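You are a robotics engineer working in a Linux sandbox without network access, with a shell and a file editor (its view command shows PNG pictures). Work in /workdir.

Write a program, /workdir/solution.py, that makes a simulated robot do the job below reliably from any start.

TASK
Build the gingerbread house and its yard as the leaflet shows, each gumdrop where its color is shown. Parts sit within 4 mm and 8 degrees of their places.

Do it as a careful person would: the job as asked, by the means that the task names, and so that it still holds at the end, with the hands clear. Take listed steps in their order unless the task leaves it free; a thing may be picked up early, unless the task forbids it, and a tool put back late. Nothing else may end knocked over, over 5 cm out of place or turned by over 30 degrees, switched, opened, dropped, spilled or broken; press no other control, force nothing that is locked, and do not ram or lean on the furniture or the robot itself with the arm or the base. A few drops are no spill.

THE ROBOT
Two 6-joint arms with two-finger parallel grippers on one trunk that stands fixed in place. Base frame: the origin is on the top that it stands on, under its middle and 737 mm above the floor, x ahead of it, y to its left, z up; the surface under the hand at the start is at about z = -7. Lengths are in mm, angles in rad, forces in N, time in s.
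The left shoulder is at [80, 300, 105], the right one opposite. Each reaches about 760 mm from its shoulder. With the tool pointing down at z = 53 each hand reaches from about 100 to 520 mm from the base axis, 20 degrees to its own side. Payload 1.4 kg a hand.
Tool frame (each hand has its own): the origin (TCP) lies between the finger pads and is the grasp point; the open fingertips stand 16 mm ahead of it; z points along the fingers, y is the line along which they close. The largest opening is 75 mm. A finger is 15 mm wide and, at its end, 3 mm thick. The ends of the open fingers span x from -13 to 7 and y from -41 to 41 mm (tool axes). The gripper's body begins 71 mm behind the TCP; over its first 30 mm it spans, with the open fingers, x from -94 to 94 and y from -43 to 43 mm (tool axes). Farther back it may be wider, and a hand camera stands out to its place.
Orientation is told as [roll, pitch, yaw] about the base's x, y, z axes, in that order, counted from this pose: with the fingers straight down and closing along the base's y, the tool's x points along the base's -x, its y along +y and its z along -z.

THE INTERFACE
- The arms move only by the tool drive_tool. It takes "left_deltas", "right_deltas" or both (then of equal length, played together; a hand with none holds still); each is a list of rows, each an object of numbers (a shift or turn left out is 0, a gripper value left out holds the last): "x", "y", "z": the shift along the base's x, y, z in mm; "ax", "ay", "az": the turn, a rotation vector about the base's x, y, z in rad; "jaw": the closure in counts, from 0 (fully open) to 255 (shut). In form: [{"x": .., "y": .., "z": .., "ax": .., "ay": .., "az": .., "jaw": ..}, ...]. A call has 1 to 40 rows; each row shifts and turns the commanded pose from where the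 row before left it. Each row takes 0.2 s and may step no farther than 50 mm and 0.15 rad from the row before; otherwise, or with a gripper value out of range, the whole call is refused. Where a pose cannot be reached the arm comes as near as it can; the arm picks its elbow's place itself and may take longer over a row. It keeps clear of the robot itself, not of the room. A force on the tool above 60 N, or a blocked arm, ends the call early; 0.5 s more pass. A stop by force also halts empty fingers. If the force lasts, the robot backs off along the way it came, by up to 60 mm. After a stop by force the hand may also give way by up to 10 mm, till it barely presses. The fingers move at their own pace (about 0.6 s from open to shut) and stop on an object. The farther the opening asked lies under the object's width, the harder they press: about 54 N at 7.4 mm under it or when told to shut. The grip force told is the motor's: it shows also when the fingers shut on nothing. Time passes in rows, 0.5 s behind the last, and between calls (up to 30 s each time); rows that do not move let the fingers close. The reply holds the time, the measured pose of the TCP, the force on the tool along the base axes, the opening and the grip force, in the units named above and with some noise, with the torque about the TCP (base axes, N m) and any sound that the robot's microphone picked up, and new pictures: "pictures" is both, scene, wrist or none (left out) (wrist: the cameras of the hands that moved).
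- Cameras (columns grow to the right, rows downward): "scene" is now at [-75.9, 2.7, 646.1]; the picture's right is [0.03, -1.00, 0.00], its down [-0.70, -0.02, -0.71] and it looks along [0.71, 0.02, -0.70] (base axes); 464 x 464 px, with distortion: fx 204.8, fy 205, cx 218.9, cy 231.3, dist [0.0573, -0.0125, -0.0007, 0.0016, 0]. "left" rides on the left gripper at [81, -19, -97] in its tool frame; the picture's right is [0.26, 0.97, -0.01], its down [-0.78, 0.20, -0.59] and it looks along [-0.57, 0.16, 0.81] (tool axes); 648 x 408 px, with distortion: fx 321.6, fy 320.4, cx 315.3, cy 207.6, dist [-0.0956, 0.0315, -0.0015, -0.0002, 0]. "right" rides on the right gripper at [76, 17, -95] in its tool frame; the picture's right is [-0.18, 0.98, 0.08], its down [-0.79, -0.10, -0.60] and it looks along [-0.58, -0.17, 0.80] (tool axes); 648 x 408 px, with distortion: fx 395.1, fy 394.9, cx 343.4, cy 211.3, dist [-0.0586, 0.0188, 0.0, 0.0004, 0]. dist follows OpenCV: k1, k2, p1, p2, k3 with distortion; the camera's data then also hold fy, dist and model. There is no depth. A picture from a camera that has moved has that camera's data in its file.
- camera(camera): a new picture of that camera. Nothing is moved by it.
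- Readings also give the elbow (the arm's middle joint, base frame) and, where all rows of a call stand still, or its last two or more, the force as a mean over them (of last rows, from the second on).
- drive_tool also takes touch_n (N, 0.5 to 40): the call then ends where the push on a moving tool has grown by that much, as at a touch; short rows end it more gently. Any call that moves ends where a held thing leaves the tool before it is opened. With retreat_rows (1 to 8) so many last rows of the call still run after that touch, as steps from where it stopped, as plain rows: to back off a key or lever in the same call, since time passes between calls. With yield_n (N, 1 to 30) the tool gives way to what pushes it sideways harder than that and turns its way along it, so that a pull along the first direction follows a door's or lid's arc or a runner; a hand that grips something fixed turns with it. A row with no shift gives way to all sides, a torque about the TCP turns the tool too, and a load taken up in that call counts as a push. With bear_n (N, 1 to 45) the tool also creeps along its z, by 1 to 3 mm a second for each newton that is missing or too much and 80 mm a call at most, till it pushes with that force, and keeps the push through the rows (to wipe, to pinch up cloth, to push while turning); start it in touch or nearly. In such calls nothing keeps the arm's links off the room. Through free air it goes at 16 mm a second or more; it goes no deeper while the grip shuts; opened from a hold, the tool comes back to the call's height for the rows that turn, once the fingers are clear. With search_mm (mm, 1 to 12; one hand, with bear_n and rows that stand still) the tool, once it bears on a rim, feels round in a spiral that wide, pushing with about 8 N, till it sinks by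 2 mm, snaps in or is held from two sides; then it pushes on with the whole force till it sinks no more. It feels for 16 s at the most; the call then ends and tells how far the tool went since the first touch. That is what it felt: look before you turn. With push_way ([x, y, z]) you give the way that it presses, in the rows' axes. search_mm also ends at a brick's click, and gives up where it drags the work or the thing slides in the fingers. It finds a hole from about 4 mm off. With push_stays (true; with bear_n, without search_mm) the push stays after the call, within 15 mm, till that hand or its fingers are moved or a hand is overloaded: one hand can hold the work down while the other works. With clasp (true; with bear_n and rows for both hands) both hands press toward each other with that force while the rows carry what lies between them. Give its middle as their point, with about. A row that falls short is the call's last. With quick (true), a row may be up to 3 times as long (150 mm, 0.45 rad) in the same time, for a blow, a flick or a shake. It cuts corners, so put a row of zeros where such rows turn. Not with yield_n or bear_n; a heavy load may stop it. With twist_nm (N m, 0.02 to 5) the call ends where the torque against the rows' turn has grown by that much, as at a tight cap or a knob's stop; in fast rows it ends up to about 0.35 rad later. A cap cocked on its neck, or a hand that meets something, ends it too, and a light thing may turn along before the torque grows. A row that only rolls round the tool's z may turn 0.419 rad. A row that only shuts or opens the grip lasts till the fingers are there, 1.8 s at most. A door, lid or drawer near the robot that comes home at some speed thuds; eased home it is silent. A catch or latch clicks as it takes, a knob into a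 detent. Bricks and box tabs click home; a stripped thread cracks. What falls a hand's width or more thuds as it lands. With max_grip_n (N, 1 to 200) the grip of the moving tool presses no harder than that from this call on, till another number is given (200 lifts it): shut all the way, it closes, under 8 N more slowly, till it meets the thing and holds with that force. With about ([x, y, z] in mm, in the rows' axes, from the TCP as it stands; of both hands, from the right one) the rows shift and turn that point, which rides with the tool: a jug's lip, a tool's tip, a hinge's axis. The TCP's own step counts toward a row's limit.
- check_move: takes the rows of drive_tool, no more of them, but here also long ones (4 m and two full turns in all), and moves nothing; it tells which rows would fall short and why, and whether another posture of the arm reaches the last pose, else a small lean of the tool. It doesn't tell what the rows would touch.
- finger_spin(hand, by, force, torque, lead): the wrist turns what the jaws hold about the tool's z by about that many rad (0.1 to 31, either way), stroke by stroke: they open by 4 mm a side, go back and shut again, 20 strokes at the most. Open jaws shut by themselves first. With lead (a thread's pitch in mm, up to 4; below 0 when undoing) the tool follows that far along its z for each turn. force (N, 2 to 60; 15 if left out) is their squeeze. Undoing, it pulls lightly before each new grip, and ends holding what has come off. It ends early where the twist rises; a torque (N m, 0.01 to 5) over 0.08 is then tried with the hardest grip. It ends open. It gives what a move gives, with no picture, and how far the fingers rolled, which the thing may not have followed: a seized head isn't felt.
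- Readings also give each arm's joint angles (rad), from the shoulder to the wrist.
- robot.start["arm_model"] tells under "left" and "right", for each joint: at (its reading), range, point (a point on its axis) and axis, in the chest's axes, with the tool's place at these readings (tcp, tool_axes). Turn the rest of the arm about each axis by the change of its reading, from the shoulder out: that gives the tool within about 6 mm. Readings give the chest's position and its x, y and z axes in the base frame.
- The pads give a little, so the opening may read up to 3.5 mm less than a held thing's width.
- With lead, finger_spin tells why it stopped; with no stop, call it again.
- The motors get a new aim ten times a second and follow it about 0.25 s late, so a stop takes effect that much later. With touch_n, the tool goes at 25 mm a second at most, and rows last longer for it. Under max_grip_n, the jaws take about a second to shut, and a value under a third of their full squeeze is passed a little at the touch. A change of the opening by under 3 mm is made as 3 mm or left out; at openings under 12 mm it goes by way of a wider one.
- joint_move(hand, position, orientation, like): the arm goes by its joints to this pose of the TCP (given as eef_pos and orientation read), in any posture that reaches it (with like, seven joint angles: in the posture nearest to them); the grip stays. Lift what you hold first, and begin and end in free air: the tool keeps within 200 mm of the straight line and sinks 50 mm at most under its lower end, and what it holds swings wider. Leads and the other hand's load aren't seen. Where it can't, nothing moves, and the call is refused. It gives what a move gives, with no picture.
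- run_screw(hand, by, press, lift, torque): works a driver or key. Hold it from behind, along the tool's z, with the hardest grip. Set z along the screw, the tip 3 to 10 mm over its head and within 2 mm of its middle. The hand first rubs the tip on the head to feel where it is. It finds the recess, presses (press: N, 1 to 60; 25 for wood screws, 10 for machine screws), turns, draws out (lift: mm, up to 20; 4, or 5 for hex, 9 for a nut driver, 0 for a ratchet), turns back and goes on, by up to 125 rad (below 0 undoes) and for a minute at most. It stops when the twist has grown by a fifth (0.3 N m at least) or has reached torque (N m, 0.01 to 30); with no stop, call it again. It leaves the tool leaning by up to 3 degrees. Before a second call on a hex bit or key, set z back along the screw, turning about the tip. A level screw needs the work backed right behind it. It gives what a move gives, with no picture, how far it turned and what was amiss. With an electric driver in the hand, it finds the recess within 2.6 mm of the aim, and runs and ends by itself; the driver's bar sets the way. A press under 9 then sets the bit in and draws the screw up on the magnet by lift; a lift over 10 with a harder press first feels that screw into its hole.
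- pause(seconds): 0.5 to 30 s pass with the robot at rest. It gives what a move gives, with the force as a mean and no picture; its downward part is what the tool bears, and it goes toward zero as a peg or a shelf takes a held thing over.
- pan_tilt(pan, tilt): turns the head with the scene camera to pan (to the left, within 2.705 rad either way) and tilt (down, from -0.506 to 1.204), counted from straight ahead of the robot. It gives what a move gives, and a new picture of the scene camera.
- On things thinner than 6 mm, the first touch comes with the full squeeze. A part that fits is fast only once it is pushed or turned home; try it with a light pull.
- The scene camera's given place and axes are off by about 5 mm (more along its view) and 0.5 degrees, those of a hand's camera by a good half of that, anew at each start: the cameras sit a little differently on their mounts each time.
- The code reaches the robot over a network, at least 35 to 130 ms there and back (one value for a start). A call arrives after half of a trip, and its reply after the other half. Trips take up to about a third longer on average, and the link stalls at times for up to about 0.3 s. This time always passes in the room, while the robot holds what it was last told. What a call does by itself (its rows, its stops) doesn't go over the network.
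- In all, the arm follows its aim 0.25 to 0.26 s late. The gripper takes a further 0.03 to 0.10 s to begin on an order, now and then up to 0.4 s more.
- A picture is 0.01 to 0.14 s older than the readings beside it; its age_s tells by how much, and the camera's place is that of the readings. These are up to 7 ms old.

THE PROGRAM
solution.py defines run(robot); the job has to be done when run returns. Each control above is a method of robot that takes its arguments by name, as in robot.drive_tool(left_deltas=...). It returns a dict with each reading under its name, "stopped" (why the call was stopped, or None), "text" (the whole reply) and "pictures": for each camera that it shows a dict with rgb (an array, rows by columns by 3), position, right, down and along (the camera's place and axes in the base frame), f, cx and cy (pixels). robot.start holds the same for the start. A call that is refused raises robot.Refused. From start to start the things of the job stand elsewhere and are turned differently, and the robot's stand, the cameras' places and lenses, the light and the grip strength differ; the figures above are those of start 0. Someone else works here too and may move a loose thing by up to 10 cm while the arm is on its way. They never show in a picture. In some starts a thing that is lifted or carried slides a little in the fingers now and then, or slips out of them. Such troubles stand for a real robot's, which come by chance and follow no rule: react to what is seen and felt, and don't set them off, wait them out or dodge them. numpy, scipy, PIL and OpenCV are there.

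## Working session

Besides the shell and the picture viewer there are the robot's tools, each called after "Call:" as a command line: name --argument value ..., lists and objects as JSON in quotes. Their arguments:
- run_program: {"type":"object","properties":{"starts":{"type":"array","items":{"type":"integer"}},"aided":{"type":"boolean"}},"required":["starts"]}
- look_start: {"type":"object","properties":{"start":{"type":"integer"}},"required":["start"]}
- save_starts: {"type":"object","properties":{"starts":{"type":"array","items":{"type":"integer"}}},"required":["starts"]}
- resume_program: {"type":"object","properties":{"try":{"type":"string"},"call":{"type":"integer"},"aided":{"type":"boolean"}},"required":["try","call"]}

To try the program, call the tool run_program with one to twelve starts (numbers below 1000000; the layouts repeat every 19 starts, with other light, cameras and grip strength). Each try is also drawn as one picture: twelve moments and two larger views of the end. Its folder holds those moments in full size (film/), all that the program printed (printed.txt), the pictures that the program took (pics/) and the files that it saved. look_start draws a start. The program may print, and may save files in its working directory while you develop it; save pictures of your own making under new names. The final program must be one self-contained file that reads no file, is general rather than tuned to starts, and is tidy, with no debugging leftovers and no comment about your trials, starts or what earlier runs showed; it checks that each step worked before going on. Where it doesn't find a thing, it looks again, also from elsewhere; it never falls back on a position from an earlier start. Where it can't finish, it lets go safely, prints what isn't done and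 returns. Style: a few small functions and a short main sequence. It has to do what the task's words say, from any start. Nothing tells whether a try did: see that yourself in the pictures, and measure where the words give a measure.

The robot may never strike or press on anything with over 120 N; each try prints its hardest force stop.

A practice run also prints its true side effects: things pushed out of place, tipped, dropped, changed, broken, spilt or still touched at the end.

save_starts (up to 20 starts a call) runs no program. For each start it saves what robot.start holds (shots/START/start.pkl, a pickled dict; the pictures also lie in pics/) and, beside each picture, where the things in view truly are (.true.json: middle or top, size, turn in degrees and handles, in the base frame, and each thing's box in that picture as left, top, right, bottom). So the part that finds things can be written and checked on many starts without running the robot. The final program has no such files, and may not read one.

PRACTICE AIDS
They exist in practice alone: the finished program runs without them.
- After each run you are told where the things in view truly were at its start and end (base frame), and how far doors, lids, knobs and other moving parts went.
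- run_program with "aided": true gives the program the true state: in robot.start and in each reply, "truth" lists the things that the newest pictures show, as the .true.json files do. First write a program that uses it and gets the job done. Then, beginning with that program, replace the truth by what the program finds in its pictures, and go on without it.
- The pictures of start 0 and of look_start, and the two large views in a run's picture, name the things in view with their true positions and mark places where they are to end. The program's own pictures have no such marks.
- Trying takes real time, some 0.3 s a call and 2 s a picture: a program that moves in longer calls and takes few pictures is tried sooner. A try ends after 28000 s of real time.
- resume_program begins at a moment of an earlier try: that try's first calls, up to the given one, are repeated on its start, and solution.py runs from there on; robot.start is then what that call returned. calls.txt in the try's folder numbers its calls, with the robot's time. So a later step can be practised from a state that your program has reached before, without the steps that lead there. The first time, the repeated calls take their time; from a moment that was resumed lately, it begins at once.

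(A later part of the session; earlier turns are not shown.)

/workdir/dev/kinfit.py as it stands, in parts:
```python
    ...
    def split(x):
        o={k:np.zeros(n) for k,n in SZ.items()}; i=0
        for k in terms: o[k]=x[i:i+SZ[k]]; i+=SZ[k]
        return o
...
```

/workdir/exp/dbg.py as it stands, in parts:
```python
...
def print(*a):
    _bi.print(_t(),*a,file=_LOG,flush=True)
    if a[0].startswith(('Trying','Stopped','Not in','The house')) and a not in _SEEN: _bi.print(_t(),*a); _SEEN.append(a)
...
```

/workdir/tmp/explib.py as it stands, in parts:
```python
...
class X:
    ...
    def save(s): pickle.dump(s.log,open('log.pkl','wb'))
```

```bash
cd /workdir && cat src/50_arm.py
```

```text
# ---------------------------------------------------------------- an arm

# Cross-sections of a finger in the tool's frame: z, the two ends in x, and the thickness.
FINGER = np.array([(16, 5, -8, 2.8), (0, 6, -23, 4.8), (-22, 7, -44, 11.5), (-36, 7.5, -62, 16.5),
                   (-48, 8, -92, 21), (-62, 8, -94, 23)])
PALM = grid((4, -94), (-42, 42), (-63, -100))
PARKED = np.array([0.15, -0.3, -0.05, -0.3, 0, 0])
MOST_TRIM = np.repeat((9, 0.06), 3)
JAW_STIFFNESS = 5.0
LOOSENED = "the held thing left the tool"
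FELL_SHORT = ("out of reach", "short by")
ROW_KEYS = ("x", "y", "z", "ax", "ay", "az")


def finger_balls():
    """Balls (x, y, z, radius) that fill a finger whose pad lies at y = 0."""
    balls, z = [], 14.4
    while z > -62:
        rear, front, thickness = (np.interp(-z, -FINGER[:, 0], column) for column in FINGER.T[1:])
        radius = thickness / 2
        count = int((rear - front - thickness) / (radius + 2)) + 2
        balls += [(x, radius, z, radius) for x in np.linspace(rear - radius, front + radius, count)]
        z -= radius + 2.5
    return np.array(balls)


FINGER_BALLS = finger_balls()
GUARDS = [Thing(Block(low, high)) for low, high in GUARDED]
LINK_BALLS = {1: grid([0], [0], np.arange(0, 265, 44), [42]),
              2: np.linspace((20, 0, 60, 44), (245, 0, 60, 44), 6),
              3: np.array([(0, 0, -37, 48), (0, 0, -74, 48), (50, 0, -70, 52)]),
              6: np.r_[grid((-14, -34, -56, -76), (-26, -9, 9, 26), [-80], [21]), grid([-44], [0], (-112, -140), [34])]}


class Arm:
    """One arm: its calibration against the cake board, its readings and its moves."""

    def __init__(self, robot, side, cake_pose):
        self.robot, self.side, self.reply = robot, side, robot.start
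        self.parked = PARKED * (1 if side == "left" else (-1, 1, 1, 1, 1, 1))
        self.shoulder = pose(robot.start["chest position"] + robot.start["arm_model"][side]["point"][0] * (X + Y))
        self.aim = self.tool_reading()
        self.joints = self.meant = self.joints_read(self.aim)
        self.play, self.trimmed = 0.0, np.zeros(6)
        self.given_mount = inv(self.aim) @ View(robot.start["pictures"][side]).reading
        self.given_base = inv(cake_pose @ turned(Y, 0.017))
        self.sightings, self.failed = [], []
        self.held, self.grip, self.width, self.notch = None, np.eye(4), 0.0, 0.0
        self.cast, self.backdrop = np.zeros(3), None
        self.adopt(np.zeros(7), np.zeros(18))

    def adopt(self, shared, own):
        """Take over the errors that both arms share (cake pose, scale) and its own (base, camera, joints)."""
        self.shared, self.own, self.per_mm, self.offsets = shared, own, 1 / (1 + shared[6]), own[12:]
        self.base = pose(shared[:3], shared[3:6]) @ self.given_base @ pose(own[:3], own[3:6]) @ self.shoulder
        self.mount = sized(self.given_mount @ pose(own[6:9], own[9:12]), self.per_mm)

    def tool_reading(self):
        turn = Rotation.from_euler("xyz", self.reply[self.side + "_orientation"]).as_rotvec()
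        return pose(self.reply[self.side + "_eef_pos"], turn) @ FINGERS_DOWN

    def joints_read(self, reading):
        return joint_angles(inv(self.shoulder) @ reading)[0]

    def frames(self, joints):
        """Where the joints and the tool truly are at these readings."""
        return sized(self.base @ link_frames(joints + self.offsets + sag(joints)), self.per_mm)

    def reach(self, tools):
        """About which readings put the tool at these poses, and the margin to the arm's limits there."""
        joints, margin = joint_angles(inv(self.base) @ sized(tools, 1 / self.per_mm))
        joints = joints - self.offsets
        limits = np.minimum(joints - JOINT_RANGE[0], JOINT_RANGE[1] - joints).min(-1)
        return joints, np.minimum(np.minimum(margin + 0.1, limits), joints[..., 2] + 1.1)

    def reluctance(self, joints):
        """A cost for postures that are like those in which something has just gone wrong."""
        return sum(2 * np.exp(-((joints - each) ** 2).sum(-1) / 0.4) for each in self.failed)

    def joints_for(self, tools):
        joints = self.reach(tools)[0]
        return joints - sag(joints)

    def balls(self, joints, opening, as_read=False):
        """Centres and radii of balls that fill the arm."""
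        frames = sized(self.shoulder @ link_frames(joints), self.per_mm) if as_read else self.frames(joints)
        camera = np.linspace((*(self.mount[:3, 3] - 14 * self.mount[:3, 2]) / self.per_mm, 25), (0, 0, -115, 10), 4)
        groups = [(frames[..., link, :, :], balls) for link, balls in (*LINK_BALLS.items(), (6, camera))]
        for side in (1, -1):
            pad = frames[..., 6, :, :] @ pose(np.multiply.outer(side * self.per_mm * opening / 2, Y))
            groups.append((pad, FINGER_BALLS * (1, side, 1, 1)))
        return (np.concatenate([carry(frame, balls[:, :3] * self.per_mm) for frame, balls in groups], -2),
                np.concatenate([balls[:, 3] * self.per_mm for _, balls in groups]))

    def stand(self):
        """The trunk and this arm's foot."""
        frame = sized(self.base @ inv(self.shoulder), self.per_mm)
        return [Thing(Block(*box * self.per_mm), frame) for box in (*TRUNK, *FOOT + self.shoulder[1, 3] * Y)]

    def gap_to_robot(self, joints, opening):
        """How near the arm comes to itself or to the robot's body, as the robot reckons it: by the bare readings."""
        centres, radii = (each / self.per_mm for each in self.balls(joints, opening, as_read=True))
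        hand, upper = slice(16, 38), slice(0, 7)
        gaps = norm(centres[..., hand, None, :] - centres[..., None, upper, :], axis=-1) - radii[hand, None] - radii[upper]
        return np.minimum(gaps.min((-1, -2)), clearance(GUARDS, centres[..., 3:, :], radii[3:], 30))

    def body(self, joints):
        """Balls that fill the arm and what it holds."""
        centres, radii = self.balls(joints, self.opening)
        if self.held:
            load = carry(self.frames(joints)[..., 6, :, :] @ self.grip, self.held.shape.skin[:150, :3])
            return np.concatenate([centres, load], -2), np.pad(radii, (0, load.shape[-2]), constant_values=2)
        return centres, radii

    def as_thing(self, joints, swell=1.0):
        centres, radii = self.balls(joints, self.opening)
        return Thing(Balls(centres, swell * radii))

    def hulls(self):
        """Corners of convex bodies that make up the hand and the forearm as they stand now."""
        frames = self.frames(self.true_joints)
        for side in (1, -1):
            sections = [grid(ends, side * (self.opening / 2 + np.array([0, thick])), [z]) for z, *ends, thick in FINGER]
            yield from (carry(frames[6], np.r_[pair] * self.per_mm) for pair in zip(sections, sections[1:]))
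        yield carry(frames[6], PALM * self.per_mm)
        for link, balls in LINK_BALLS.items():
            yield from (carry(frames[link], ball[:3] + ball[3] * unit(grid(*[(-1, 0, 1)] * 3))) for ball in balls if ball[3] > 30)

    @property
    def true_joints(self):
        return self.joints - self.play * np.eye(6)[0]

    @property
    def tool(self):
        return self.frames(self.true_joints)[6]

    @property
    def opening(self):
        return self.reply[self.side + "_opening"]

    @property
    def grip_force(self):
        return self.reply[self.side + "_grip_force"]

    def note(self, reading):
        joints = self.joints_read(reading)
        self.play = np.clip(self.play + joints[0] - self.joints[0], -SHOULDER_PLAY, SHOULDER_PLAY)
        self.joints = joints
        if self.held:
            self.held.pose = self.tool @ self.grip

    def add_sighting(self, view, information):
        doubt = inv(information / 2 + 1e-6 * np.eye(6)) + np.diag([0.3] * 3 + [0.001] * 3) ** 2
        self.sightings.append((view.joints, view.pose, np.linalg.cholesky(inv(doubt)).T))

    def misfits(self):
        """By how many standard deviations the calibration misses each measured camera pose."""
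        if not self.sightings:
            return np.zeros(0)
        joints, measured, roots = map(np.array, zip(*self.sightings))
        return np.einsum("nij,nj->ni", roots, twist(inv(measured) @ self.frames(joints)[:, 6] @ self.mount)).ravel()

    def picture(self):
        view = View(self.robot.camera(camera=self.side)["pictures"][self.side])
        self.note(view.reading @ inv(self.given_mount))
        view.joints, view.pose = self.true_joints, self.tool @ self.mount
        view.cast, view.backdrop = self.cast, self.backdrop
        return view

    def sees_held(self):
        """Whether the held part, which may be gripped too lightly to be felt, is still seen between the fingers."""
        view = self.picture()
        for corners in self.hulls():
            view.cover(corners)
        found = Search(self.held.shape, [view], []).judge(self.held.pose, SETTLED)
        return found.fit.quality > 0.22 and norm(found.middle - self.held.middle) < 3

    def rezero(self):
        """Reckon further moves from the measured pose."""
        self.aim, self.trimmed = self.tool_reading(), np.zeros(6)

    def drive(self, rows):
        """One call of drive_tool; gives the reason if the arm was stopped or fell short."""
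        try:
            self.reply = self.robot.drive_tool(**{self.side + "_deltas": rows})
        except self.robot.Refused:
            return "refused"
        self.note(self.tool_reading())
        for row in rows:
            self.aim = stepped(self.aim, np.array([row.get(key, 0.0) for key in ROW_KEYS]))
        stop = self.reply["stopped"] or next((words for words in FELL_SHORT if words in self.reply["text"]), "")
        if stop:
            self.rezero()
        return stop

    def send(self, rows):
        """Play any number of rows while watching the load; gives the reason if they were cut short."""
        for first in range(0, len(rows), 40):
            before = self.opening
            stop = self.drive(rows[first:first + 40])
            shut = LOOSENED in stop and self.grip_force > 30 and self.opening < before - 0.3
            if self.held and (shut or self.grip_force < 0.4 and not self.sees_held()):
                part, self.held = self.held, None
                raise Trouble(f"the {part.shape.name} slipped out of the fingers")
            if stop:
                return stop
        return ""

    def rows_for(self, path):
        """Rows that take the joints through a path, leading each by as much as its friction holds it back."""
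        lead, leads = np.zeros(6), []
        for change in np.diff(np.r_[[self.true_joints], path], axis=0):
            lead = (lead + 3 * change).clip(-FRICTION_LAG, FRICTION_LAG)
            leads.append(lead)
        aims = np.r_[[self.aim], self.shoulder @ link_frames(path + leads)[:, 6]]
        return [dict(zip(ROW_KEYS, map(float, step))) for step in step_between(aims[:-1], aims[1:])]

    def follow(self, path):
        """Go through a path, and on from where a light grip has ended the call; False if the arm was stopped."""
        self.meant = path[-1]
        for _ in range(8):
            stop = self.send(self.rows_for(path) + [{}])
            if LOOSENED not in stop:
                break
            path = path[norm(path - self.joints, axis=1).argmin():]
        return not stop

    def set_trim(self, trimmed):
        self.aim, self.trimmed = stepped(self.aim, trimmed - self.trimmed), trimmed

    def trim(self, share):
        """Make up in later moves for a share of what the arm now lies off the place that was meant."""
        meant, reached = self.shoulder @ link_frames(np.array([self.meant, self.true_joints]))[:, 6]
        self.set_trim((self.trimmed + share * step_between(meant, reached)).clip(-MOST_TRIM, MOST_TRIM))

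    def swing_through(self, stops, pace=1.0):
        """Go through these readings along straight lines in joint space, easing in and out of each."""
        path = [self.joints]
        for stop in stops:
            tools = link_frames(np.linspace(path[-1], stop, 13))[:, 6]
            steps = step_between(tools[:-1], tools[1:]) * 12
            rows = int(max(norm(steps[:, :3], axis=1).max() / 29, norm(steps[:, 3:], axis=1).max() / 0.09) / pace) + 2
            path.extend(path[-1] + np.outer(0.5 - 0.5 * np.cos(np.pi * np.arange(1, rows + 1) / rows), stop - path[-1]))
        return self.follow(np.array(path[1:]))

    def slide_to(self, tool, stride=8.0):
        """Take the tool to a pose along a straight line."""
        start = self.tool
        step = step_between(start, tool)
        rows = int(max(norm(step[:3]) / stride, norm(step[3:]) / 0.06)) + 1
        return self.follow(self.joints_for(stepped(start, np.linspace(0, step, rows + 1)[1:])))

    def settle(self, tool, tolerance=0.7):
        """Slide to a pose, and make up for the joints' softness till the readings agree with it."""
        for _ in range(5):
            stopped = not self.slide_to(tool)
            miss = norm(step_between(self.tool, tool) * (1, 1, 0.8, 30, 30, 30))
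            if stopped or miss > 8:
                raise Trouble(f"the {self.side} hand doesn't get to its place")
            self.trim(0.3 if miss < 1.5 else 0.6)
            if miss < tolerance or self.reply[self.side + "_wrist_force"][2] > 3:
                break

    def relieve(self):
        """Rise till the fingertips bear on nothing; else they would stick there and then snap shut."""
        for _ in range(6):
            self.send([{}] * 4)
            if self.reply[self.side + "_mean force"][2] < 1.2:
                break
            self.set_trim(self.trimmed - (0, 0, 1.5, 0, 0, 0))
            self.send([{"z": 1.5}])

    def set_jaws(self, opening):
        """The jaws go by whole millimetres from where they stand; the notch is one of the openings that they can reach."""
        self.notch = self.opening if self.grip_force > 2 else self.notch + max(self.grip_force - 0.15, 0) / JAW_STIFFNESS
        self.send([{"jaw": float(np.clip(255 * (1 - opening / 75), 0, 255))}])

    def gauge_jaws(self, opening):
        """Set the jaws in free air, and find their notch finer than it reads, by how they round half a millimetre."""
        self.set_jaws(opening + 11)
        self.notch = self.opening
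        for doubt in (0.11, 0.055):
            self.set_jaws(self.notch - 3.5)
            made = round(self.notch - self.opening)
            self.notch += doubt * np.sign(made - 3.5) - made
        self.set_jaws(opening)

    def squeeze(self, width, grip):
        """Shut the fingers a little farther each time, till they press a part of this width with the grip's force.

        Jaws that are left half a millimetre short of what is asked would go on to a hard grip, so each step is asked
        as wide as it can be. A soft part is first nudged into the middle."""
        wide, aim = self.opening, width / self.per_mm - grip.depth + grip.nudges
        for _ in range(5 + grip.nudges):
            aim = self.notch + round(aim - self.notch)
            self.set_jaws(aim + 0.36)
            if self.grip_force >= grip.force:
                return 1.5 < self.opening * self.per_mm < width + 2.5
            self.set_jaws(wide)
            aim -= 0.8
        return False


SHARED_SIGMA = np.r_[[15] * 3, 0.01, 0.01, 0.05, 0.04]
OWN_SIGMA = np.r_[10, 6, 4, [0.005] * 3, [3] * 3, [0.005] * 3, 0.015, 0.01, 0.015, [0.04] * 3]


def calibrate(arms):
    """Fit the cake's pose, the kit's scale and both arms' errors to the camera poses measured so far."""
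    def adopt(errors):
        for arm, own in zip(arms, errors[7:].reshape(2, -1)):
            arm.adopt(errors[:7], own)

    def misfit(errors):
        adopt(errors)
        return np.concatenate([arm.misfits() for arm in arms])

    errors, sigma = np.r_[arms[0].shared, arms[0].own, arms[1].own], np.r_[SHARED_SIGMA, OWN_SIGMA, OWN_SIGMA]
    for _ in range(2):
        now = misfit(errors)
        slopes = np.transpose([misfit(errors + step) - now for step in np.diag(sigma * 1e-3)]) / (sigma * 1e-3)
        wanted, weights = slopes @ errors - now, np.ones(len(now))
        for _ in range(6):
            errors = solve(slopes, wanted, weights, sigma)[0]
            weights = (1 / (1 + ((slopes @ errors - wanted).reshape(-1, 6) ** 2).mean(1) / 3)).repeat(6)
    adopt(errors)
```

```bash
cd /workdir && cat src/60_bench.py; grep -v "drive_tool$\|camera$" runs/063_start400/calls.txt | tail -30; ls runs/063_start400/pics | grep png | sed 's/_.*//' | sort -n | tr '\n' ' ' | cut -c 1200-2600
```

```text
# ---------------------------------------------------------------- moving about and looking

def viewpoints(count=12000):
    """Ways to look at a point: the hand's turn, the point's direction from the camera, a factor on the distance."""
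    pitch, side, roll, farther = RANDOM.uniform((-1.5, -1.1, -2, -0.3), (0.4, 1.1, 2, 0.5), (count, 4)).T
    spots = RANDOM.choice(unit(grid((-0.38, 0.38), [-0.16], [1])), count)
    return turned(Y, pitch) @ turned(X, side) @ turned(Z, roll) @ FINGERS_DOWN, spots, np.exp(farther)


HAND_TURNS, SPOTS, FARTHER = viewpoints()
WAYS = (turned(Z, 2.4 * np.arange(150)) @ turned(Y, np.arccos(np.linspace(-1, 0, 150))))[:, :3, 2]

LOW_DETOURS = sorted(grid((0, -50, -100, -160), [0], (0, 20, 45, 75, 110, 150)), key=lambda shift: shift[2] - shift[0] / 5)


def stopovers(arm, start, goal):
    """Stops between two readings: none, then those that take a load low round the work, then ever higher ones."""
    ends = np.array([start, goal])
    yield ends[:0]
    for shift, shares in itertools.product(LOW_DETOURS[1:] if arm.held else (), ((0, 1), (0.2, 0.7), (0.5, 0.85))):
        tools = pose(shift) @ arm.frames(start + np.outer(shares, goal - start))[:, 6]
        if arm.reach(tools)[1].min() > 0.04:
            yield arm.joints_for(tools)
    for shares, scatter in ((grid(*[(0, 0.15, 0.35, 0.65, 1)] * 2)[1:], 0), (RANDOM.uniform(0, 1, (150, 2)), 0.15)):
        for share in sorted(shares, key=sum):
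            stops = ends + share[:, None] * ((0, -0.2, -0.25, -0.3, 0, 0) - ends) * (0, 1, 1, 1, 0.5, 0)
            yield RANDOM.normal(stops, scatter).clip(*JOINT_RANGE + [[0.02], [-0.02]])[share > 0]


class Bench:
    """The two arms and all that is known to stand round them."""

    def __init__(self, robot):
        cake_pose = find_cake(View(robot.start["pictures"]["scene"]))
        self.arms = [Arm(robot, side, cake_pose) for side in ("left", "right")]
        self.parts, self.avoided = [], []
        beads = [Thing(Balls(each[:, :3] + (each[0, 4] - each[0, 3]) * Z, each[:, 3])) for each in BEADS]
        self.fixtures = [Thing(Block(low, high)) for low, high in FIXTURES + RACKS + ROOM_WALLS]
        self.fixtures += [Thing(Block((-3, -240, -20), (150, 250, 330)), LEAFLET)] + beads
        self.cake = [self.fixtures[2]] + beads

    def rebase(self, shift):
        """Reckon everything from the cake board's new place, after it has slid with what stands on it."""
        for arm in self.arms:
            arm.base = sized(inv(shift), 1 / arm.per_mm) @ arm.base
        for thing in self.fixtures + [part for part in self.parts if ground(part.middle) < 0]:
            if thing not in self.cake:
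                thing.pose = inv(shift) @ thing.pose

    def other(self, arm):
        return self.arms[arm is self.arms[0]]

    def others(self, part):
        return [each for each in self.parts if each is not part]

    def scenery(self, part):
        """All that stands still while a part is moved."""
        return self.fixtures + self.avoided + self.others(part)

    @contextmanager
    def avoiding(self, things):
        """Keep clear of these things too, for a while."""
        self.avoided = things
        try:
            yield
        finally:
            self.avoided = []

    def gaps(self, arm, joints):
        """How near the arm comes to anything, itself included, at each of these readings."""
        (centres, radii), other = arm.body(joints), self.other(arm)
        things = self.scenery(arm.held) + [other.as_thing(other.joints, 1.3)]
        return np.minimum(clearance(things, centres[..., 3:, :], radii[3:]), arm.gap_to_robot(joints, arm.opening))

    def route(self, arm, start, goal):
        """The stops of a short way between two readings that keeps clear of everything."""
        for stops in stopovers(arm, start, goal):
            way = np.r_[[start], stops, [goal]]
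            path = np.vstack([np.linspace(a, b, int(abs(b - a).max() / 0.03) + 3) for a, b in zip(way, way[1:])])
            gaps, spots = self.gaps(arm, path), arm.frames(path)[:, 6, :3, 3]
            needed = (gaps[[0, -1]] - 2 + 0.1 * cdist(spots, spots[[0, -1]])).min(1).clip(max=20 if arm.held else 16)
            if (gaps >= needed).all():
                return way[1:]
        if start is arm.parked or goal is arm.parked:
            raise Trouble(f"the {arm.side} arm has no free way")
        return np.r_[self.route(arm, start, arm.parked), self.route(arm, arm.parked, goal)]

    def travel(self, arm, goal):
        arm.meant = goal
        for _ in range(2):
            if arm.swing_through(self.route(arm, arm.joints, goal), 0.6 if arm.held else 1):
                return arm.trim(0.3)
        raise Trouble(f"the {arm.side} arm was stopped on its way")

    def picture(self, arm):
        view = arm.picture()
        for corners in itertools.chain(*(each.hulls() for each in self.arms)):
            view.cover(corners)
        return view

    def viewpoint(self, arm, point, distance, dislike):
        """The readings from which to look at a point; dislike is a cost for each of the ways."""
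        turns = turned(Z, np.arctan2(*(point - arm.base[:3, 3] * arm.per_mm)[1::-1])) @ HAND_TURNS
        cameras = turns @ arm.mount
        ways = np.einsum("nij,nj->ni", cameras[:, :3, :3], SPOTS)
        joints, margin = arm.reach(pose(point - ways * distance * FARTHER[:, None] - cameras[:, :3, 3]) @ turns)
        costs = (dislike[(ways @ WAYS.T).argmax(1)] + abs(np.log(FARTHER))
                 + 0.03 * abs(joints - arm.joints).sum(1) + arm.reluctance(joints) + barred(margin < 0.06))
        best = cheapest(costs, lambda chosen: barred(self.gaps(arm, joints[chosen]) < 20))[0]
        if best is None:
            raise Trouble(f"the {arm.side} arm has no place to look from")
        return joints[best]

    def look(self, arm, point, distance, dislike):
        self.travel(arm, self.viewpoint(arm, point, distance, dislike))
        return self.picture(arm)

    def park(self, arm):
        if abs(arm.joints - arm.parked).max() > 0.1:
            self.travel(arm, arm.parked)

    def make_room(self, arm):
        """Park the other arm; if this one bars its way, this one is parked first."""
        try:
            self.park(self.other(arm))
        except Trouble:
            self.park(arm)
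            self.park(self.other(arm))

    def nearest_arm(self, point):
        """The arm that stands nearest to a point, with the other one out of its way."""
        arm = min(self.arms, key=lambda each: norm(each.base[:3, 3] * each.per_mm - point))
        self.make_room(arm)
        return arm


116 331.8 s check_move
160 398.6 s check_move
206 477.1 s check_move
267 573.5 s check_move
342 693.1 s check_move
383 764.7 s check_move
427 841.0 s check_move
481 927.2 s check_move
527 1008.3 s check_move
570 1092.6 s check_move
625 1183.9 s check_move
669 1261.9 s check_move
812 1670.2 s check_move
859 1750.8 s check_move
909 1829.9 s check_move
960 1947.3 s check_move
 1160 1163 1165 1168 1171 1174 1176 1179 1181 1184 1187 1190 1192 1196 1198 1201 1204 1206 1209 1211 1213 1215 1218 1221 1223 1225 1227 1230 1233 1235 1237 1240 1242 1244 1248 1250 1252 1254 1257 1260 1263 1266 1269 1271 1274 1277 1279 1283 1286 1288 1290 1293 1296 1298 1301 1304 1307 1309 1312 1314 1317 1320 1322 1325 1329 1332 1335 1337 1340 1342 1345 1348 1351 1354 1356 1359 1361 1364 1366 1369 1372 1374 1378 1381 1383 1386 1388 1391 1393 1396 1399 1401 1404 1407 1410 1412 1415 1417 1420 1423 1425 1429 1432 1435 1438 1441 1444 1446 1449 1452 1454 1457 1460 1463 1465 1468 1470 1473 1476 1478 1482 1485 1487 1490 1493 1496 1499 1502 1505 1507 1510 1513 1516 1518 1521 1523 1526 1529 1531 1534 1538 1541 1544 1547 1550 1552 1555 1558 1560 1563 1566 1569 1571 1574 1576 1579 1582 1585 1589 1592 1594 1597 1600 1603 1606 1609 1612 1614 1617 1620 1623 1625 1628 1630 1633 1636 1639 1641 1644 1646 1650 1653 1655 1657 1660 1663 1665 1668 1671 1674 1676 1679 1681 1684 1686 1688 1691 1694 1697 1699 1702 1704 1706 1709 1713 1715 1718 1721 1724 1726 1729 1732 1734 1737 1739 1742 1744 1747 1750 1753 1755 1757 1760 1763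 1765 1768 1771 1774 1776 1779 1781 1785 1788 1790 1793 1795 1798 1801 1803 1805 
```

```bash
cd /workdir && sed -n 985,1050p runs/063_start400/calls.txt | tr '\n' ';'; echo; ls runs/063_start400/pics | grep png | sort -n | awk -F_ '$1>1040 && $1<1200' | tr '\n' ' '; cat runs/063_start400/pics/1160_*.json | head -c 900; cat src/65_survey.py
```

```text
985 2013.8 s drive_tool;986 2013.9 s camera;987 2021.0 s drive_tool;988 2021.1 s camera;989 2024.1 s drive_tool;990 2024.2 s camera;991 2029.3 s drive_tool;992 2029.4 s camera;993 2039.3 s drive_tool;994 2042.3 s drive_tool;995 2042.4 s camera;996 2053.1 s drive_tool;997 2059.0 s drive_tool;998 2059.1 s camera;999 2067.8 s drive_tool;1000 2068.6 s drive_tool;1001 2068.7 s camera;1002 2071.2 s drive_tool;1003 2071.4 s camera;1004 2079.3 s drive_tool;1005 2083.4 s drive_tool;1006 2083.5 s camera;1007 2087.4 s drive_tool;1008 2091.1 s drive_tool;1009 2091.2 s camera;1010 2095.9 s drive_tool;1011 2096.0 s camera;1012 2102.1 s drive_tool;1013 2107.5 s drive_tool;1014 2107.6 s camera;1015 2112.9 s drive_tool;1016 2119.6 s drive_tool;1017 2119.9 s camera;1018 2128.7 s drive_tool;1019 2131.7 s drive_tool;1020 2131.8 s camera;1021 2137.3 s drive_tool;1022 2142.7 s drive_tool;1023 2142.8 s camera;1024 2148.1 s drive_tool;1025 2154.4 s drive_tool;1026 2154.5 s camera;1027 2163.5 s drive_tool;1028 2163.6 s camera;1029 2170.1 s drive_tool;1030 2177.2 s drive_tool;1031 2177.3 s camera;1032 2184.4 s drive_tool;1033 2191.7 s drive_tool;1034 2191.8 s camera;1035 2198.5 s drive_tool;1036 2198.7 s camera;1037 2204.5 s drive_tool;1038 2204.6 s camera;1039 2213.2 s drive_tool;1040 2217.6 s drive_tool;1041 2217.8 s camera;1042 2222.2 s drive_tool;1043 2225.1 s drive_tool;1044 2225.2 s camera;1045 2228.7 s drive_tool;1046 2228.8 s camera;1047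 2233.9 s drive_tool;1048 2237.4 s drive_tool;1049 2237.5 s camera;1050 2241.0 s drive_tool;
1043_right.png 1045_right.png 1048_left.png 1050_left.png 1052_left.png 1054_left.png 1058_left.png 1061_left.png 1064_left.png 1066_left.png 1069_right.png 1072_left.png 1074_left.png 1077_right.png 1080_left.png 1083_left.png 1086_right.png 1090_left.png 1092_left.png 1095_right.png 1098_left.png 1100_left.png 1102_left.png 1105_right.png 1108_left.png 1110_left.png 1113_right.png 1116_left.png 1119_right.png 1122_right.png 1125_left.png 1128_right.png 1130_right.png 1133_left.png 1135_left.png 1138_right.png 1141_right.png 1144_left.png 1147_right.png 1150_left.png 1153_right.png 1157_left.png 1160_right.png 1163_left.png 1165_left.png 1168_right.png 1171_left.png 1174_right.png 1176_right.png 1179_left.png 1181_left.png 1184_right.png 1187_left.png 1190_right.png 1192_right.png 1196_left.png 1198_left.png {"position": [143.7, -258.7, 281.9], "right": [0.5324, 0.283, 0.7978], "down": [0.365, -0.9272, 0.0853], "along": [0.7638, 0.2457, -0.5969], "f": 363.0, "cx": 335.4, "cy": 209.4, "fy": 363.2, "dist": [-0.0792, 0.0128, -0.0001, 0.0004, 0], "model": "radial", "age_s": 0.026}# ---------------------------------------------------------------- getting to know the bench

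# The hand's pitch, lean and roll, and the camera's least distance from the cake board.
CALIBRATION_POSES = ((-0.2, 0, 0, 310), (-0.5, 0, 0.3, 290), (-0.45, -0.45, 1.4, 270), (-0.5, 0.45, -1.4, 270),
                     (-0.3, 0.3, -0.7, 190), (-0.1, 0, 0, 190), (-0.4, -0.2, 0.9, 190), (-0.5, -0.1, -1.7, 190),
                     (-0.5, 0.1, 1.7, 190))
AREA = np.array([(-290, -600, TABLE_Z), (300, 530, 125)])
FLOOR = grid(np.arange(-240, 271, 25), np.arange(-575, 501, 25), [5])
FLOOR = FLOOR[(FLOOR[:, 0] < 220) | (abs(FLOOR[:, 1]) > 240)]
NEAR_BOARD = np.where((abs(FLOOR - (10, -25, 0)) <= (200, 475, 5)).all(1), 1, 0.1)


def learn_colours(arm, views):
    """Take the camera's colour cast from the icing, and then the tones of the wood and of the table."""
    def seen(height):
        points = grid(np.arange(-170, 171, 7), np.arange(-480, 481, 7), [height])
        points = points[ground(points) == height]
        return np.vstack([sample(view.log, view.pixels(points[view.shows(points)])) for view in views])

    icing = seen(0)
    arm.cast = np.median(icing - icing.mean(1, keepdims=True), 0)
    arm.backdrop = [np.median(tones_of(seen(height) - arm.cast), 0) for height in (WOOD_Z, TABLE_Z)]


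def calibrate_arm(bench, arm):
    """Look at the cake board's beads in many postures, and fit the arm's errors to what is seen."""
    ahead, views = unit(-arm.base[:3, 3] * (X + Y)), []
    for index, (pitch, lean, roll, nearest) in enumerate(CALIBRATION_POSES):
        turn = turned(Z, np.arctan2(ahead[1], ahead[0])) @ turned(Y, pitch) @ turned(X, lean) @ turned(Z, roll) @ FINGERS_DOWN
        point = -10 * X if nearest > 200 else -45 * X + 40 * np.cross(Z, ahead) * (-1) ** index
        reaches = np.outer(np.arange(nearest, 500, 10), unit(Z - 0.2 * Y))
        joints, margin = arm.reach(pose(point - carry(turn @ arm.mount, reaches)) @ turn)
        usable = (margin > 0.03) & (bench.gaps(arm, joints) > 24)
        if usable.any():
            bench.travel(arm, joints[usable.argmax()])
            views.append(bench.picture(arm))
            fit = locate_camera(views[-1], [], BEAD_SEARCHES[len(arm.sightings) > 3:], [6] * 3 + [0.06] * 3, views[-1].pose)
            if fit.quality > 0.4:
                arm.add_sighting(views[-1], fit.information)
                calibrate(bench.arms)
    bench.park(arm)
    if len(arm.sightings) < 4:
        raise Trouble(f"the {arm.side} camera can't make out the cake board")
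    learn_colours(arm, views)


def fresh_slant(point, views):
    """A cost for each way of looking at a point, low for slanting ways from which it hasn't been seen."""
    earlier = [unit(point - view.eye) for view in views if view.shows(point[None])[0]]
    return 2 * abs(WAYS[:, 2] + 0.8) + sum(np.exp(5 * (WAYS @ way - 1)) for way in earlier)


def hiddenness(thing, others):
    """A cost for each way of looking at a thing, low where much of it shows."""
    skin = thing.shape.skin[:40]
    points = np.tile(carry(thing.pose, skin[:, :3]), (len(WAYS), 1))
    shown = ((-WAYS @ thing.pose[:3, :3] @ skin[:, 3:6].T).clip(0) * skin[:, 6]).ravel()
    for other in others:
        rows = np.flatnonzero(shown)
        shown[rows] *= ~other.hides(points[rows], points[rows] - 200 * WAYS[rows // len(skin)])
    areas = shown.reshape(len(WAYS), -1).sum(1)
    return -np.log(areas / (areas.max() + 1e-6) + 0.05)


def located(bench, view):
    """The view, with its pose corrected by as much of the cake board as it shows."""
    if locate_camera(view, bench.parts, BEAD_SEARCHES[2:], [1] * 3 + [0.003] * 3, view.pose).quality > 0.4:
        view.slack = 0.5
    return view


def overview(bench, point, views):
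    """A picture of the cake board round a point on it, from outside."""
    return bench.look(bench.nearest_arm(point), point, 250, fresh_slant(point, views) + WAYS @ point / 100)


def follow_cake(bench, side):
    """Look from one side whether the cake board has slid, and go by its new place if the other side shows that too."""
    starts, shifts = pose(*np.hsplit(grid(*[np.arange(-24, 25, 8)] * 2, [0], [0], [0], (-0.07, 0, 0.07)), 2)), []
    for point in grid([-60], (70 * side, -70 * side), [20]):
        quality, shift = cake_shift(overview(bench, point, []), bench.parts, starts)
        if quality < 0.4 or norm(shift * np.repeat((1, 100), 3)) < 2:
            return
        shifts.append(shift)
    bench.rebase(pose(*np.split(np.mean(shifts, 0), 2)))


def look_at(bench, thing, others, views, arm=None):
    """One more picture of a thing, from a side that the views haven't shown."""
    distance = 150 + 1.3 * norm(thing.shape.high - thing.shape.middle)
    dislike = fresh_slant(thing.middle, views) + hiddenness(thing, others + bench.fixtures[1:3])
    return bench.look(arm or bench.nearest_arm(thing.middle), thing.middle, distance, dislike)


def explore(bench, views, interest):
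    """One more picture of that part of the floor which is of interest and has been seen least."""
    seen = sum(view.shows(FLOOR, bench.parts) * ramp(norm(FLOOR - view.eye, axis=1), 520, 380) for view in views)
    point = FLOOR[(np.exp(-(cdist(FLOOR, FLOOR) / 110) ** 2) @ (interest * 0.3 ** seen)).argmax()]
    return bench.look(bench.nearest_arm(point), point, 300, fresh_slant(point, views) - 0.4 * abs(WAYS[:, 0]))


def best_find(search, loose):
    """The best of up to three searches over the whole area; the last one may take any pose."""
    finds = []
    while len(finds) < 3 and not any(thing.sure for thing in finds):
        finds.append(search.within(*AREA, loose and len(finds) == 2))
    return max(finds, key=lambda thing: (thing.sure, thing.merit))


def find_parts(bench, interest, looks):
    """Look round for the parts of the kit that aren't known; weak finds are made anew as more views come in."""
    known, views, doubtful = list(bench.parts), [], []
    for attempt in range(5):
        for thing in doubtful[:3]:
            with suppress(Trouble):
                views.append(look_at(bench, thing, bench.others(thing), views))
        for _ in range(looks if attempt == 0 else 2):
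            with suppress(Trouble):
                views.append(explore(bench, views, interest))
        bench.parts, doubtful = [part for part in bench.parts if part in known or part.sure and part.fit.quality > 0.5], []
        for index, kind in enumerate(KIT):
            if sum(part.shape is kind for part in bench.parts) == KIT[:index].count(kind):
                thing = best_find(Search(kind, views, bench.parts), attempt > 0)
                if thing.recognised:
                    bench.parts.append(thing)
                if not thing.sure or thing.fit.quality < 0.44 - 0.04 * attempt:
                    doubtful.append(thing)
        if not doubtful:
            break


def refind(part, views, others, reach):
    """The best fit for a part in new views, within a reach of where it was."""
    search = Search(part.shape, views, others)
    corners = carry(part.pose, part.shape.skin[:200, :3])
    box = corners.min(0) - reach, corners.max(0) + reach
    best = max(search.judge(part.pose, RESTING), search.within(*box), key=lambda thing: thing.merit)
    best = search.polish(best)
    loose = search.judge(best.pose, LOOSE) if best.sure else search.within(*box, loose=True)
    tilted = loose.pose[2, :3] @ best.pose[2, :3] < np.cos(0.06)
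    return loose if tilted and loose.merit > best.merit + 0.03 else best


def fallen(bench, part):
    """Where a part that was lost in the air has likely come down."""
    frames = pose(np.outer(np.arange(0, 600, 4), -Z)) @ part.pose
    index = (clearance(bench.scenery(part), carry(frames, part.shape.skin[:400, :3]), 0) < 6).argmax()
    return frames[index]


def inspect(bench, part):
    """Measure a part from close by; False if it isn't there."""
    others, views, part.pose = bench.others(part), [], fallen(bench, part)
    for count in (2, 1, 1):
        for _ in range(count):
            views.append(located(bench, look_at(bench, part, others, views)))
        found = refind(part, views, others, 30)
        moved = norm(found.middle - part.middle)
        if found.recognised or found.likely and moved < 4:
            part.pose = found.pose
        if found.sure and moved < 15 or not found.likely and count == 1:
            break
    return part.pose is found.pose


def look_again(bench, part):
    """Search for a part that has gone from its place, near by at first."""
    bench.parts.remove(part)
    with bench.avoiding([Thing(Block(AREA[0], (*AREA[1, :2], part.shape.high[2] + WOOD_Z)))]):
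        find_parts(bench, 0.01 + np.exp(-(norm((FLOOR - part.middle)[:, :2], axis=1) / 110) ** 2), 3)


def read_leaflet(bench):
    """The colours of the gumdrops' places, as the leaflet's view from above shows them."""
    hues = {RED: 0.35, YELLOW: 1.35, GREEN: 2.2, PURPLE: -0.6}
    spots = carry(LEAFLET, grid([0], np.arange(-190, 0, 0.5), np.arange(10, 70, 0.5)))
    middle, views = spots.mean(0), []
    for _ in range(5):
        views.append(bench.look(bench.nearest_arm(middle), middle, 230, fresh_slant(middle, views) - 2 * WAYS @ LEAFLET[:3, 0]))
        view = views[-1]
        red, green, blue = np.exp(sample(view.log, view.pixels(spots)) - view.cast).T * view.shows(spots)
        chroma = cv2.blur(np.c_[red - green, green - blue].reshape(380, 120, 2), (5, 5)) @ (1, 1j)
        dots = {colour: np.float32(abs(chroma) * ramp(abs(np.angle(chroma * np.exp(-1j * hue))), 0.75, 0.25))
                for colour, hue in hues.items()}
        places = np.int32((0.59 * (GUMDROPS_AT - GUMDROPS_AT.mean(0))).round())
        scores = {order: np.min([np.roll(cv2.dilate(dots[colour], np.ones((5, 5))), -place, (1, 0))
                                 for colour, place in zip(order, places)], 0).max() for order in itertools.permutations(hues)}
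        second, best = sorted(scores, key=scores.get)[-2:]
        if scores[best] > 1.4 * scores[second] + 4:
            return best
    raise Trouble("can't read the gumdrops' colours in the leaflet")


def survey(bench):
    """Calibrate the arms and find the parts."""
    for arm in bench.arms:
        arm.swing_through([arm.joints + (0, -0.35, 0.1, -0.15, 0, 0), arm.parked])
        arm.set_jaws(4)
    with bench.avoiding([Thing(Block(low, high)) for low, high in STOCK]):
        for arm in bench.arms:
            calibrate_arm(bench, arm)
            bench.fixtures += arm.stand()
        for _ in range(2):
            find_parts(bench, NEAR_BOARD, 12)
            if len(bench.parts) >= len(KIT) - 2:
                return
        for arm in bench.arms:
            bench.park(arm)
    raise Trouble("the cameras can't make out the kit's parts")
```

```bash
cd /workdir && cat > tmp/sheet.py <<'EOF'
import sys, os, re
from PIL import Image, ImageDraw
run, a, b = sys.argv[1], int(sys.argv[2]), int(sys.argv[3])
cols = int(sys.argv[4]) if len(sys.argv) > 4 else 4
w = int(sys.argv[5]) if len(sys.argv) > 5 else 400
d = f"runs/{run}"
cams = [int(l.split()[0]) for l in open(d + "/calls.txt") if l.strip().endswith("camera")]
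pics = sorted([f for f in os.listdir(d + "/pics") if f.endswith("png") and not f.startswith("000")], key=lambda f: int(f.split("_")[0]))
print(len(cams), len(pics))
sel = [(c, p) for c, p in zip(cams, pics) if a <= c <= b]
h = w * 408 // 648
sheet = Image.new("RGB", (cols * w, (len(sel) + cols - 1) // cols * h))
for i, (c, p) in enumerate(sel):
    im = Image.open(f"{d}/pics/{p}").convert("RGB").resize((w, h))
    ImageDraw.Draw(im).text((3, 3), f"{c} {p}", fill=(0, 0, 255))
    sheet.paste(im, (i % cols * w, i // cols * h))
sheet.save("tmp/a.png")
print(sel)
EOF
python3 tmp/sheet.py 063_start400 885 995 5 380; sed -n 925,986p runs/063_start400/calls.txt | tr '\n' ';'
```

```text
524 524
[(887, '947_right.png'), (910, '971_right.png'), (911, '972_left.png'), (913, '974_right.png'), (914, '975_left.png'), (921, '982_right.png'), (922, '983_left.png'), (925, '986_right.png'), (927, '988_right.png'), (929, '990_right.png'), (932, '993_right.png'), (934, '995_right.png'), (942, '1003_right.png'), (956, '1018_right.png'), (961, '1023_right.png'), (962, '1024_left.png'), (966, '1028_right.png'), (967, '1029_left.png'), (970, '1032_right.png'), (974, '1036_left.png'), (976, '1038_left.png'), (978, '1040_left.png'), (981, '1043_right.png'), (983, '1045_right.png'), (986, '1048_left.png'), (988, '1050_left.png'), (990, '1052_left.png'), (992, '1054_left.png'), (995, '1058_left.png')]
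925 1850.3 s camera;926 1857.7 s drive_tool;927 1857.8 s camera;928 1859.8 s drive_tool;929 1860.0 s camera;930 1871.8 s drive_tool;931 1872.7 s drive_tool;932 1872.8 s camera;933 1880.8 s drive_tool;934 1880.9 s camera;935 1888.0 s drive_tool;936 1889.3 s drive_tool;937 1890.7 s drive_tool;938 1891.7 s drive_tool;939 1900.4 s drive_tool;940 1902.1 s drive_tool;941 1903.1 s drive_tool;942 1903.2 s camera;943 1904.7 s drive_tool;944 1906.0 s drive_tool;945 1907.0 s drive_tool;946 1908.0 s drive_tool;947 1909.5 s drive_tool;948 1910.3 s drive_tool;949 1911.3 s drive_tool;950 1912.3 s drive_tool;951 1913.4 s drive_tool;952 1914.2 s drive_tool;953 1915.4 s drive_tool;954 1916.9 s drive_tool;955 1928.4 s drive_tool;956 1928.5 s camera;957 1937.2 s drive_tool;958 1941.7 s drive_tool;959 1947.2 s drive_tool;960 1947.3 s check_move;961 1947.5 s camera;962 1947.7 s camera;963 1950.0 s drive_tool;964 1951.1 s drive_tool;965 1952.1 s drive_tool;966 1952.2 s camera;967 1952.4 s camera;968 1954.5 s drive_tool;969 1955.7 s drive_tool;970 1955.8 s camera;971 1961.2 s drive_tool;972 1969.5 s drive_tool;973 1972.8 s drive_tool;974 1972.9 s camera;975 1977.9 s drive_tool;976 1978.0 s camera;977 1984.4 s drive_tool;978 1984.5 s camera;979 1991.5 s drive_tool;980 1996.0 s drive_tool;981 1996.1 s camera;982 2002.3 s drive_tool;983 2002.4 s camera;984 2010.5 s drive_tool;985 2013.8 s drive_tool;986 2013.9 s camera;
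```

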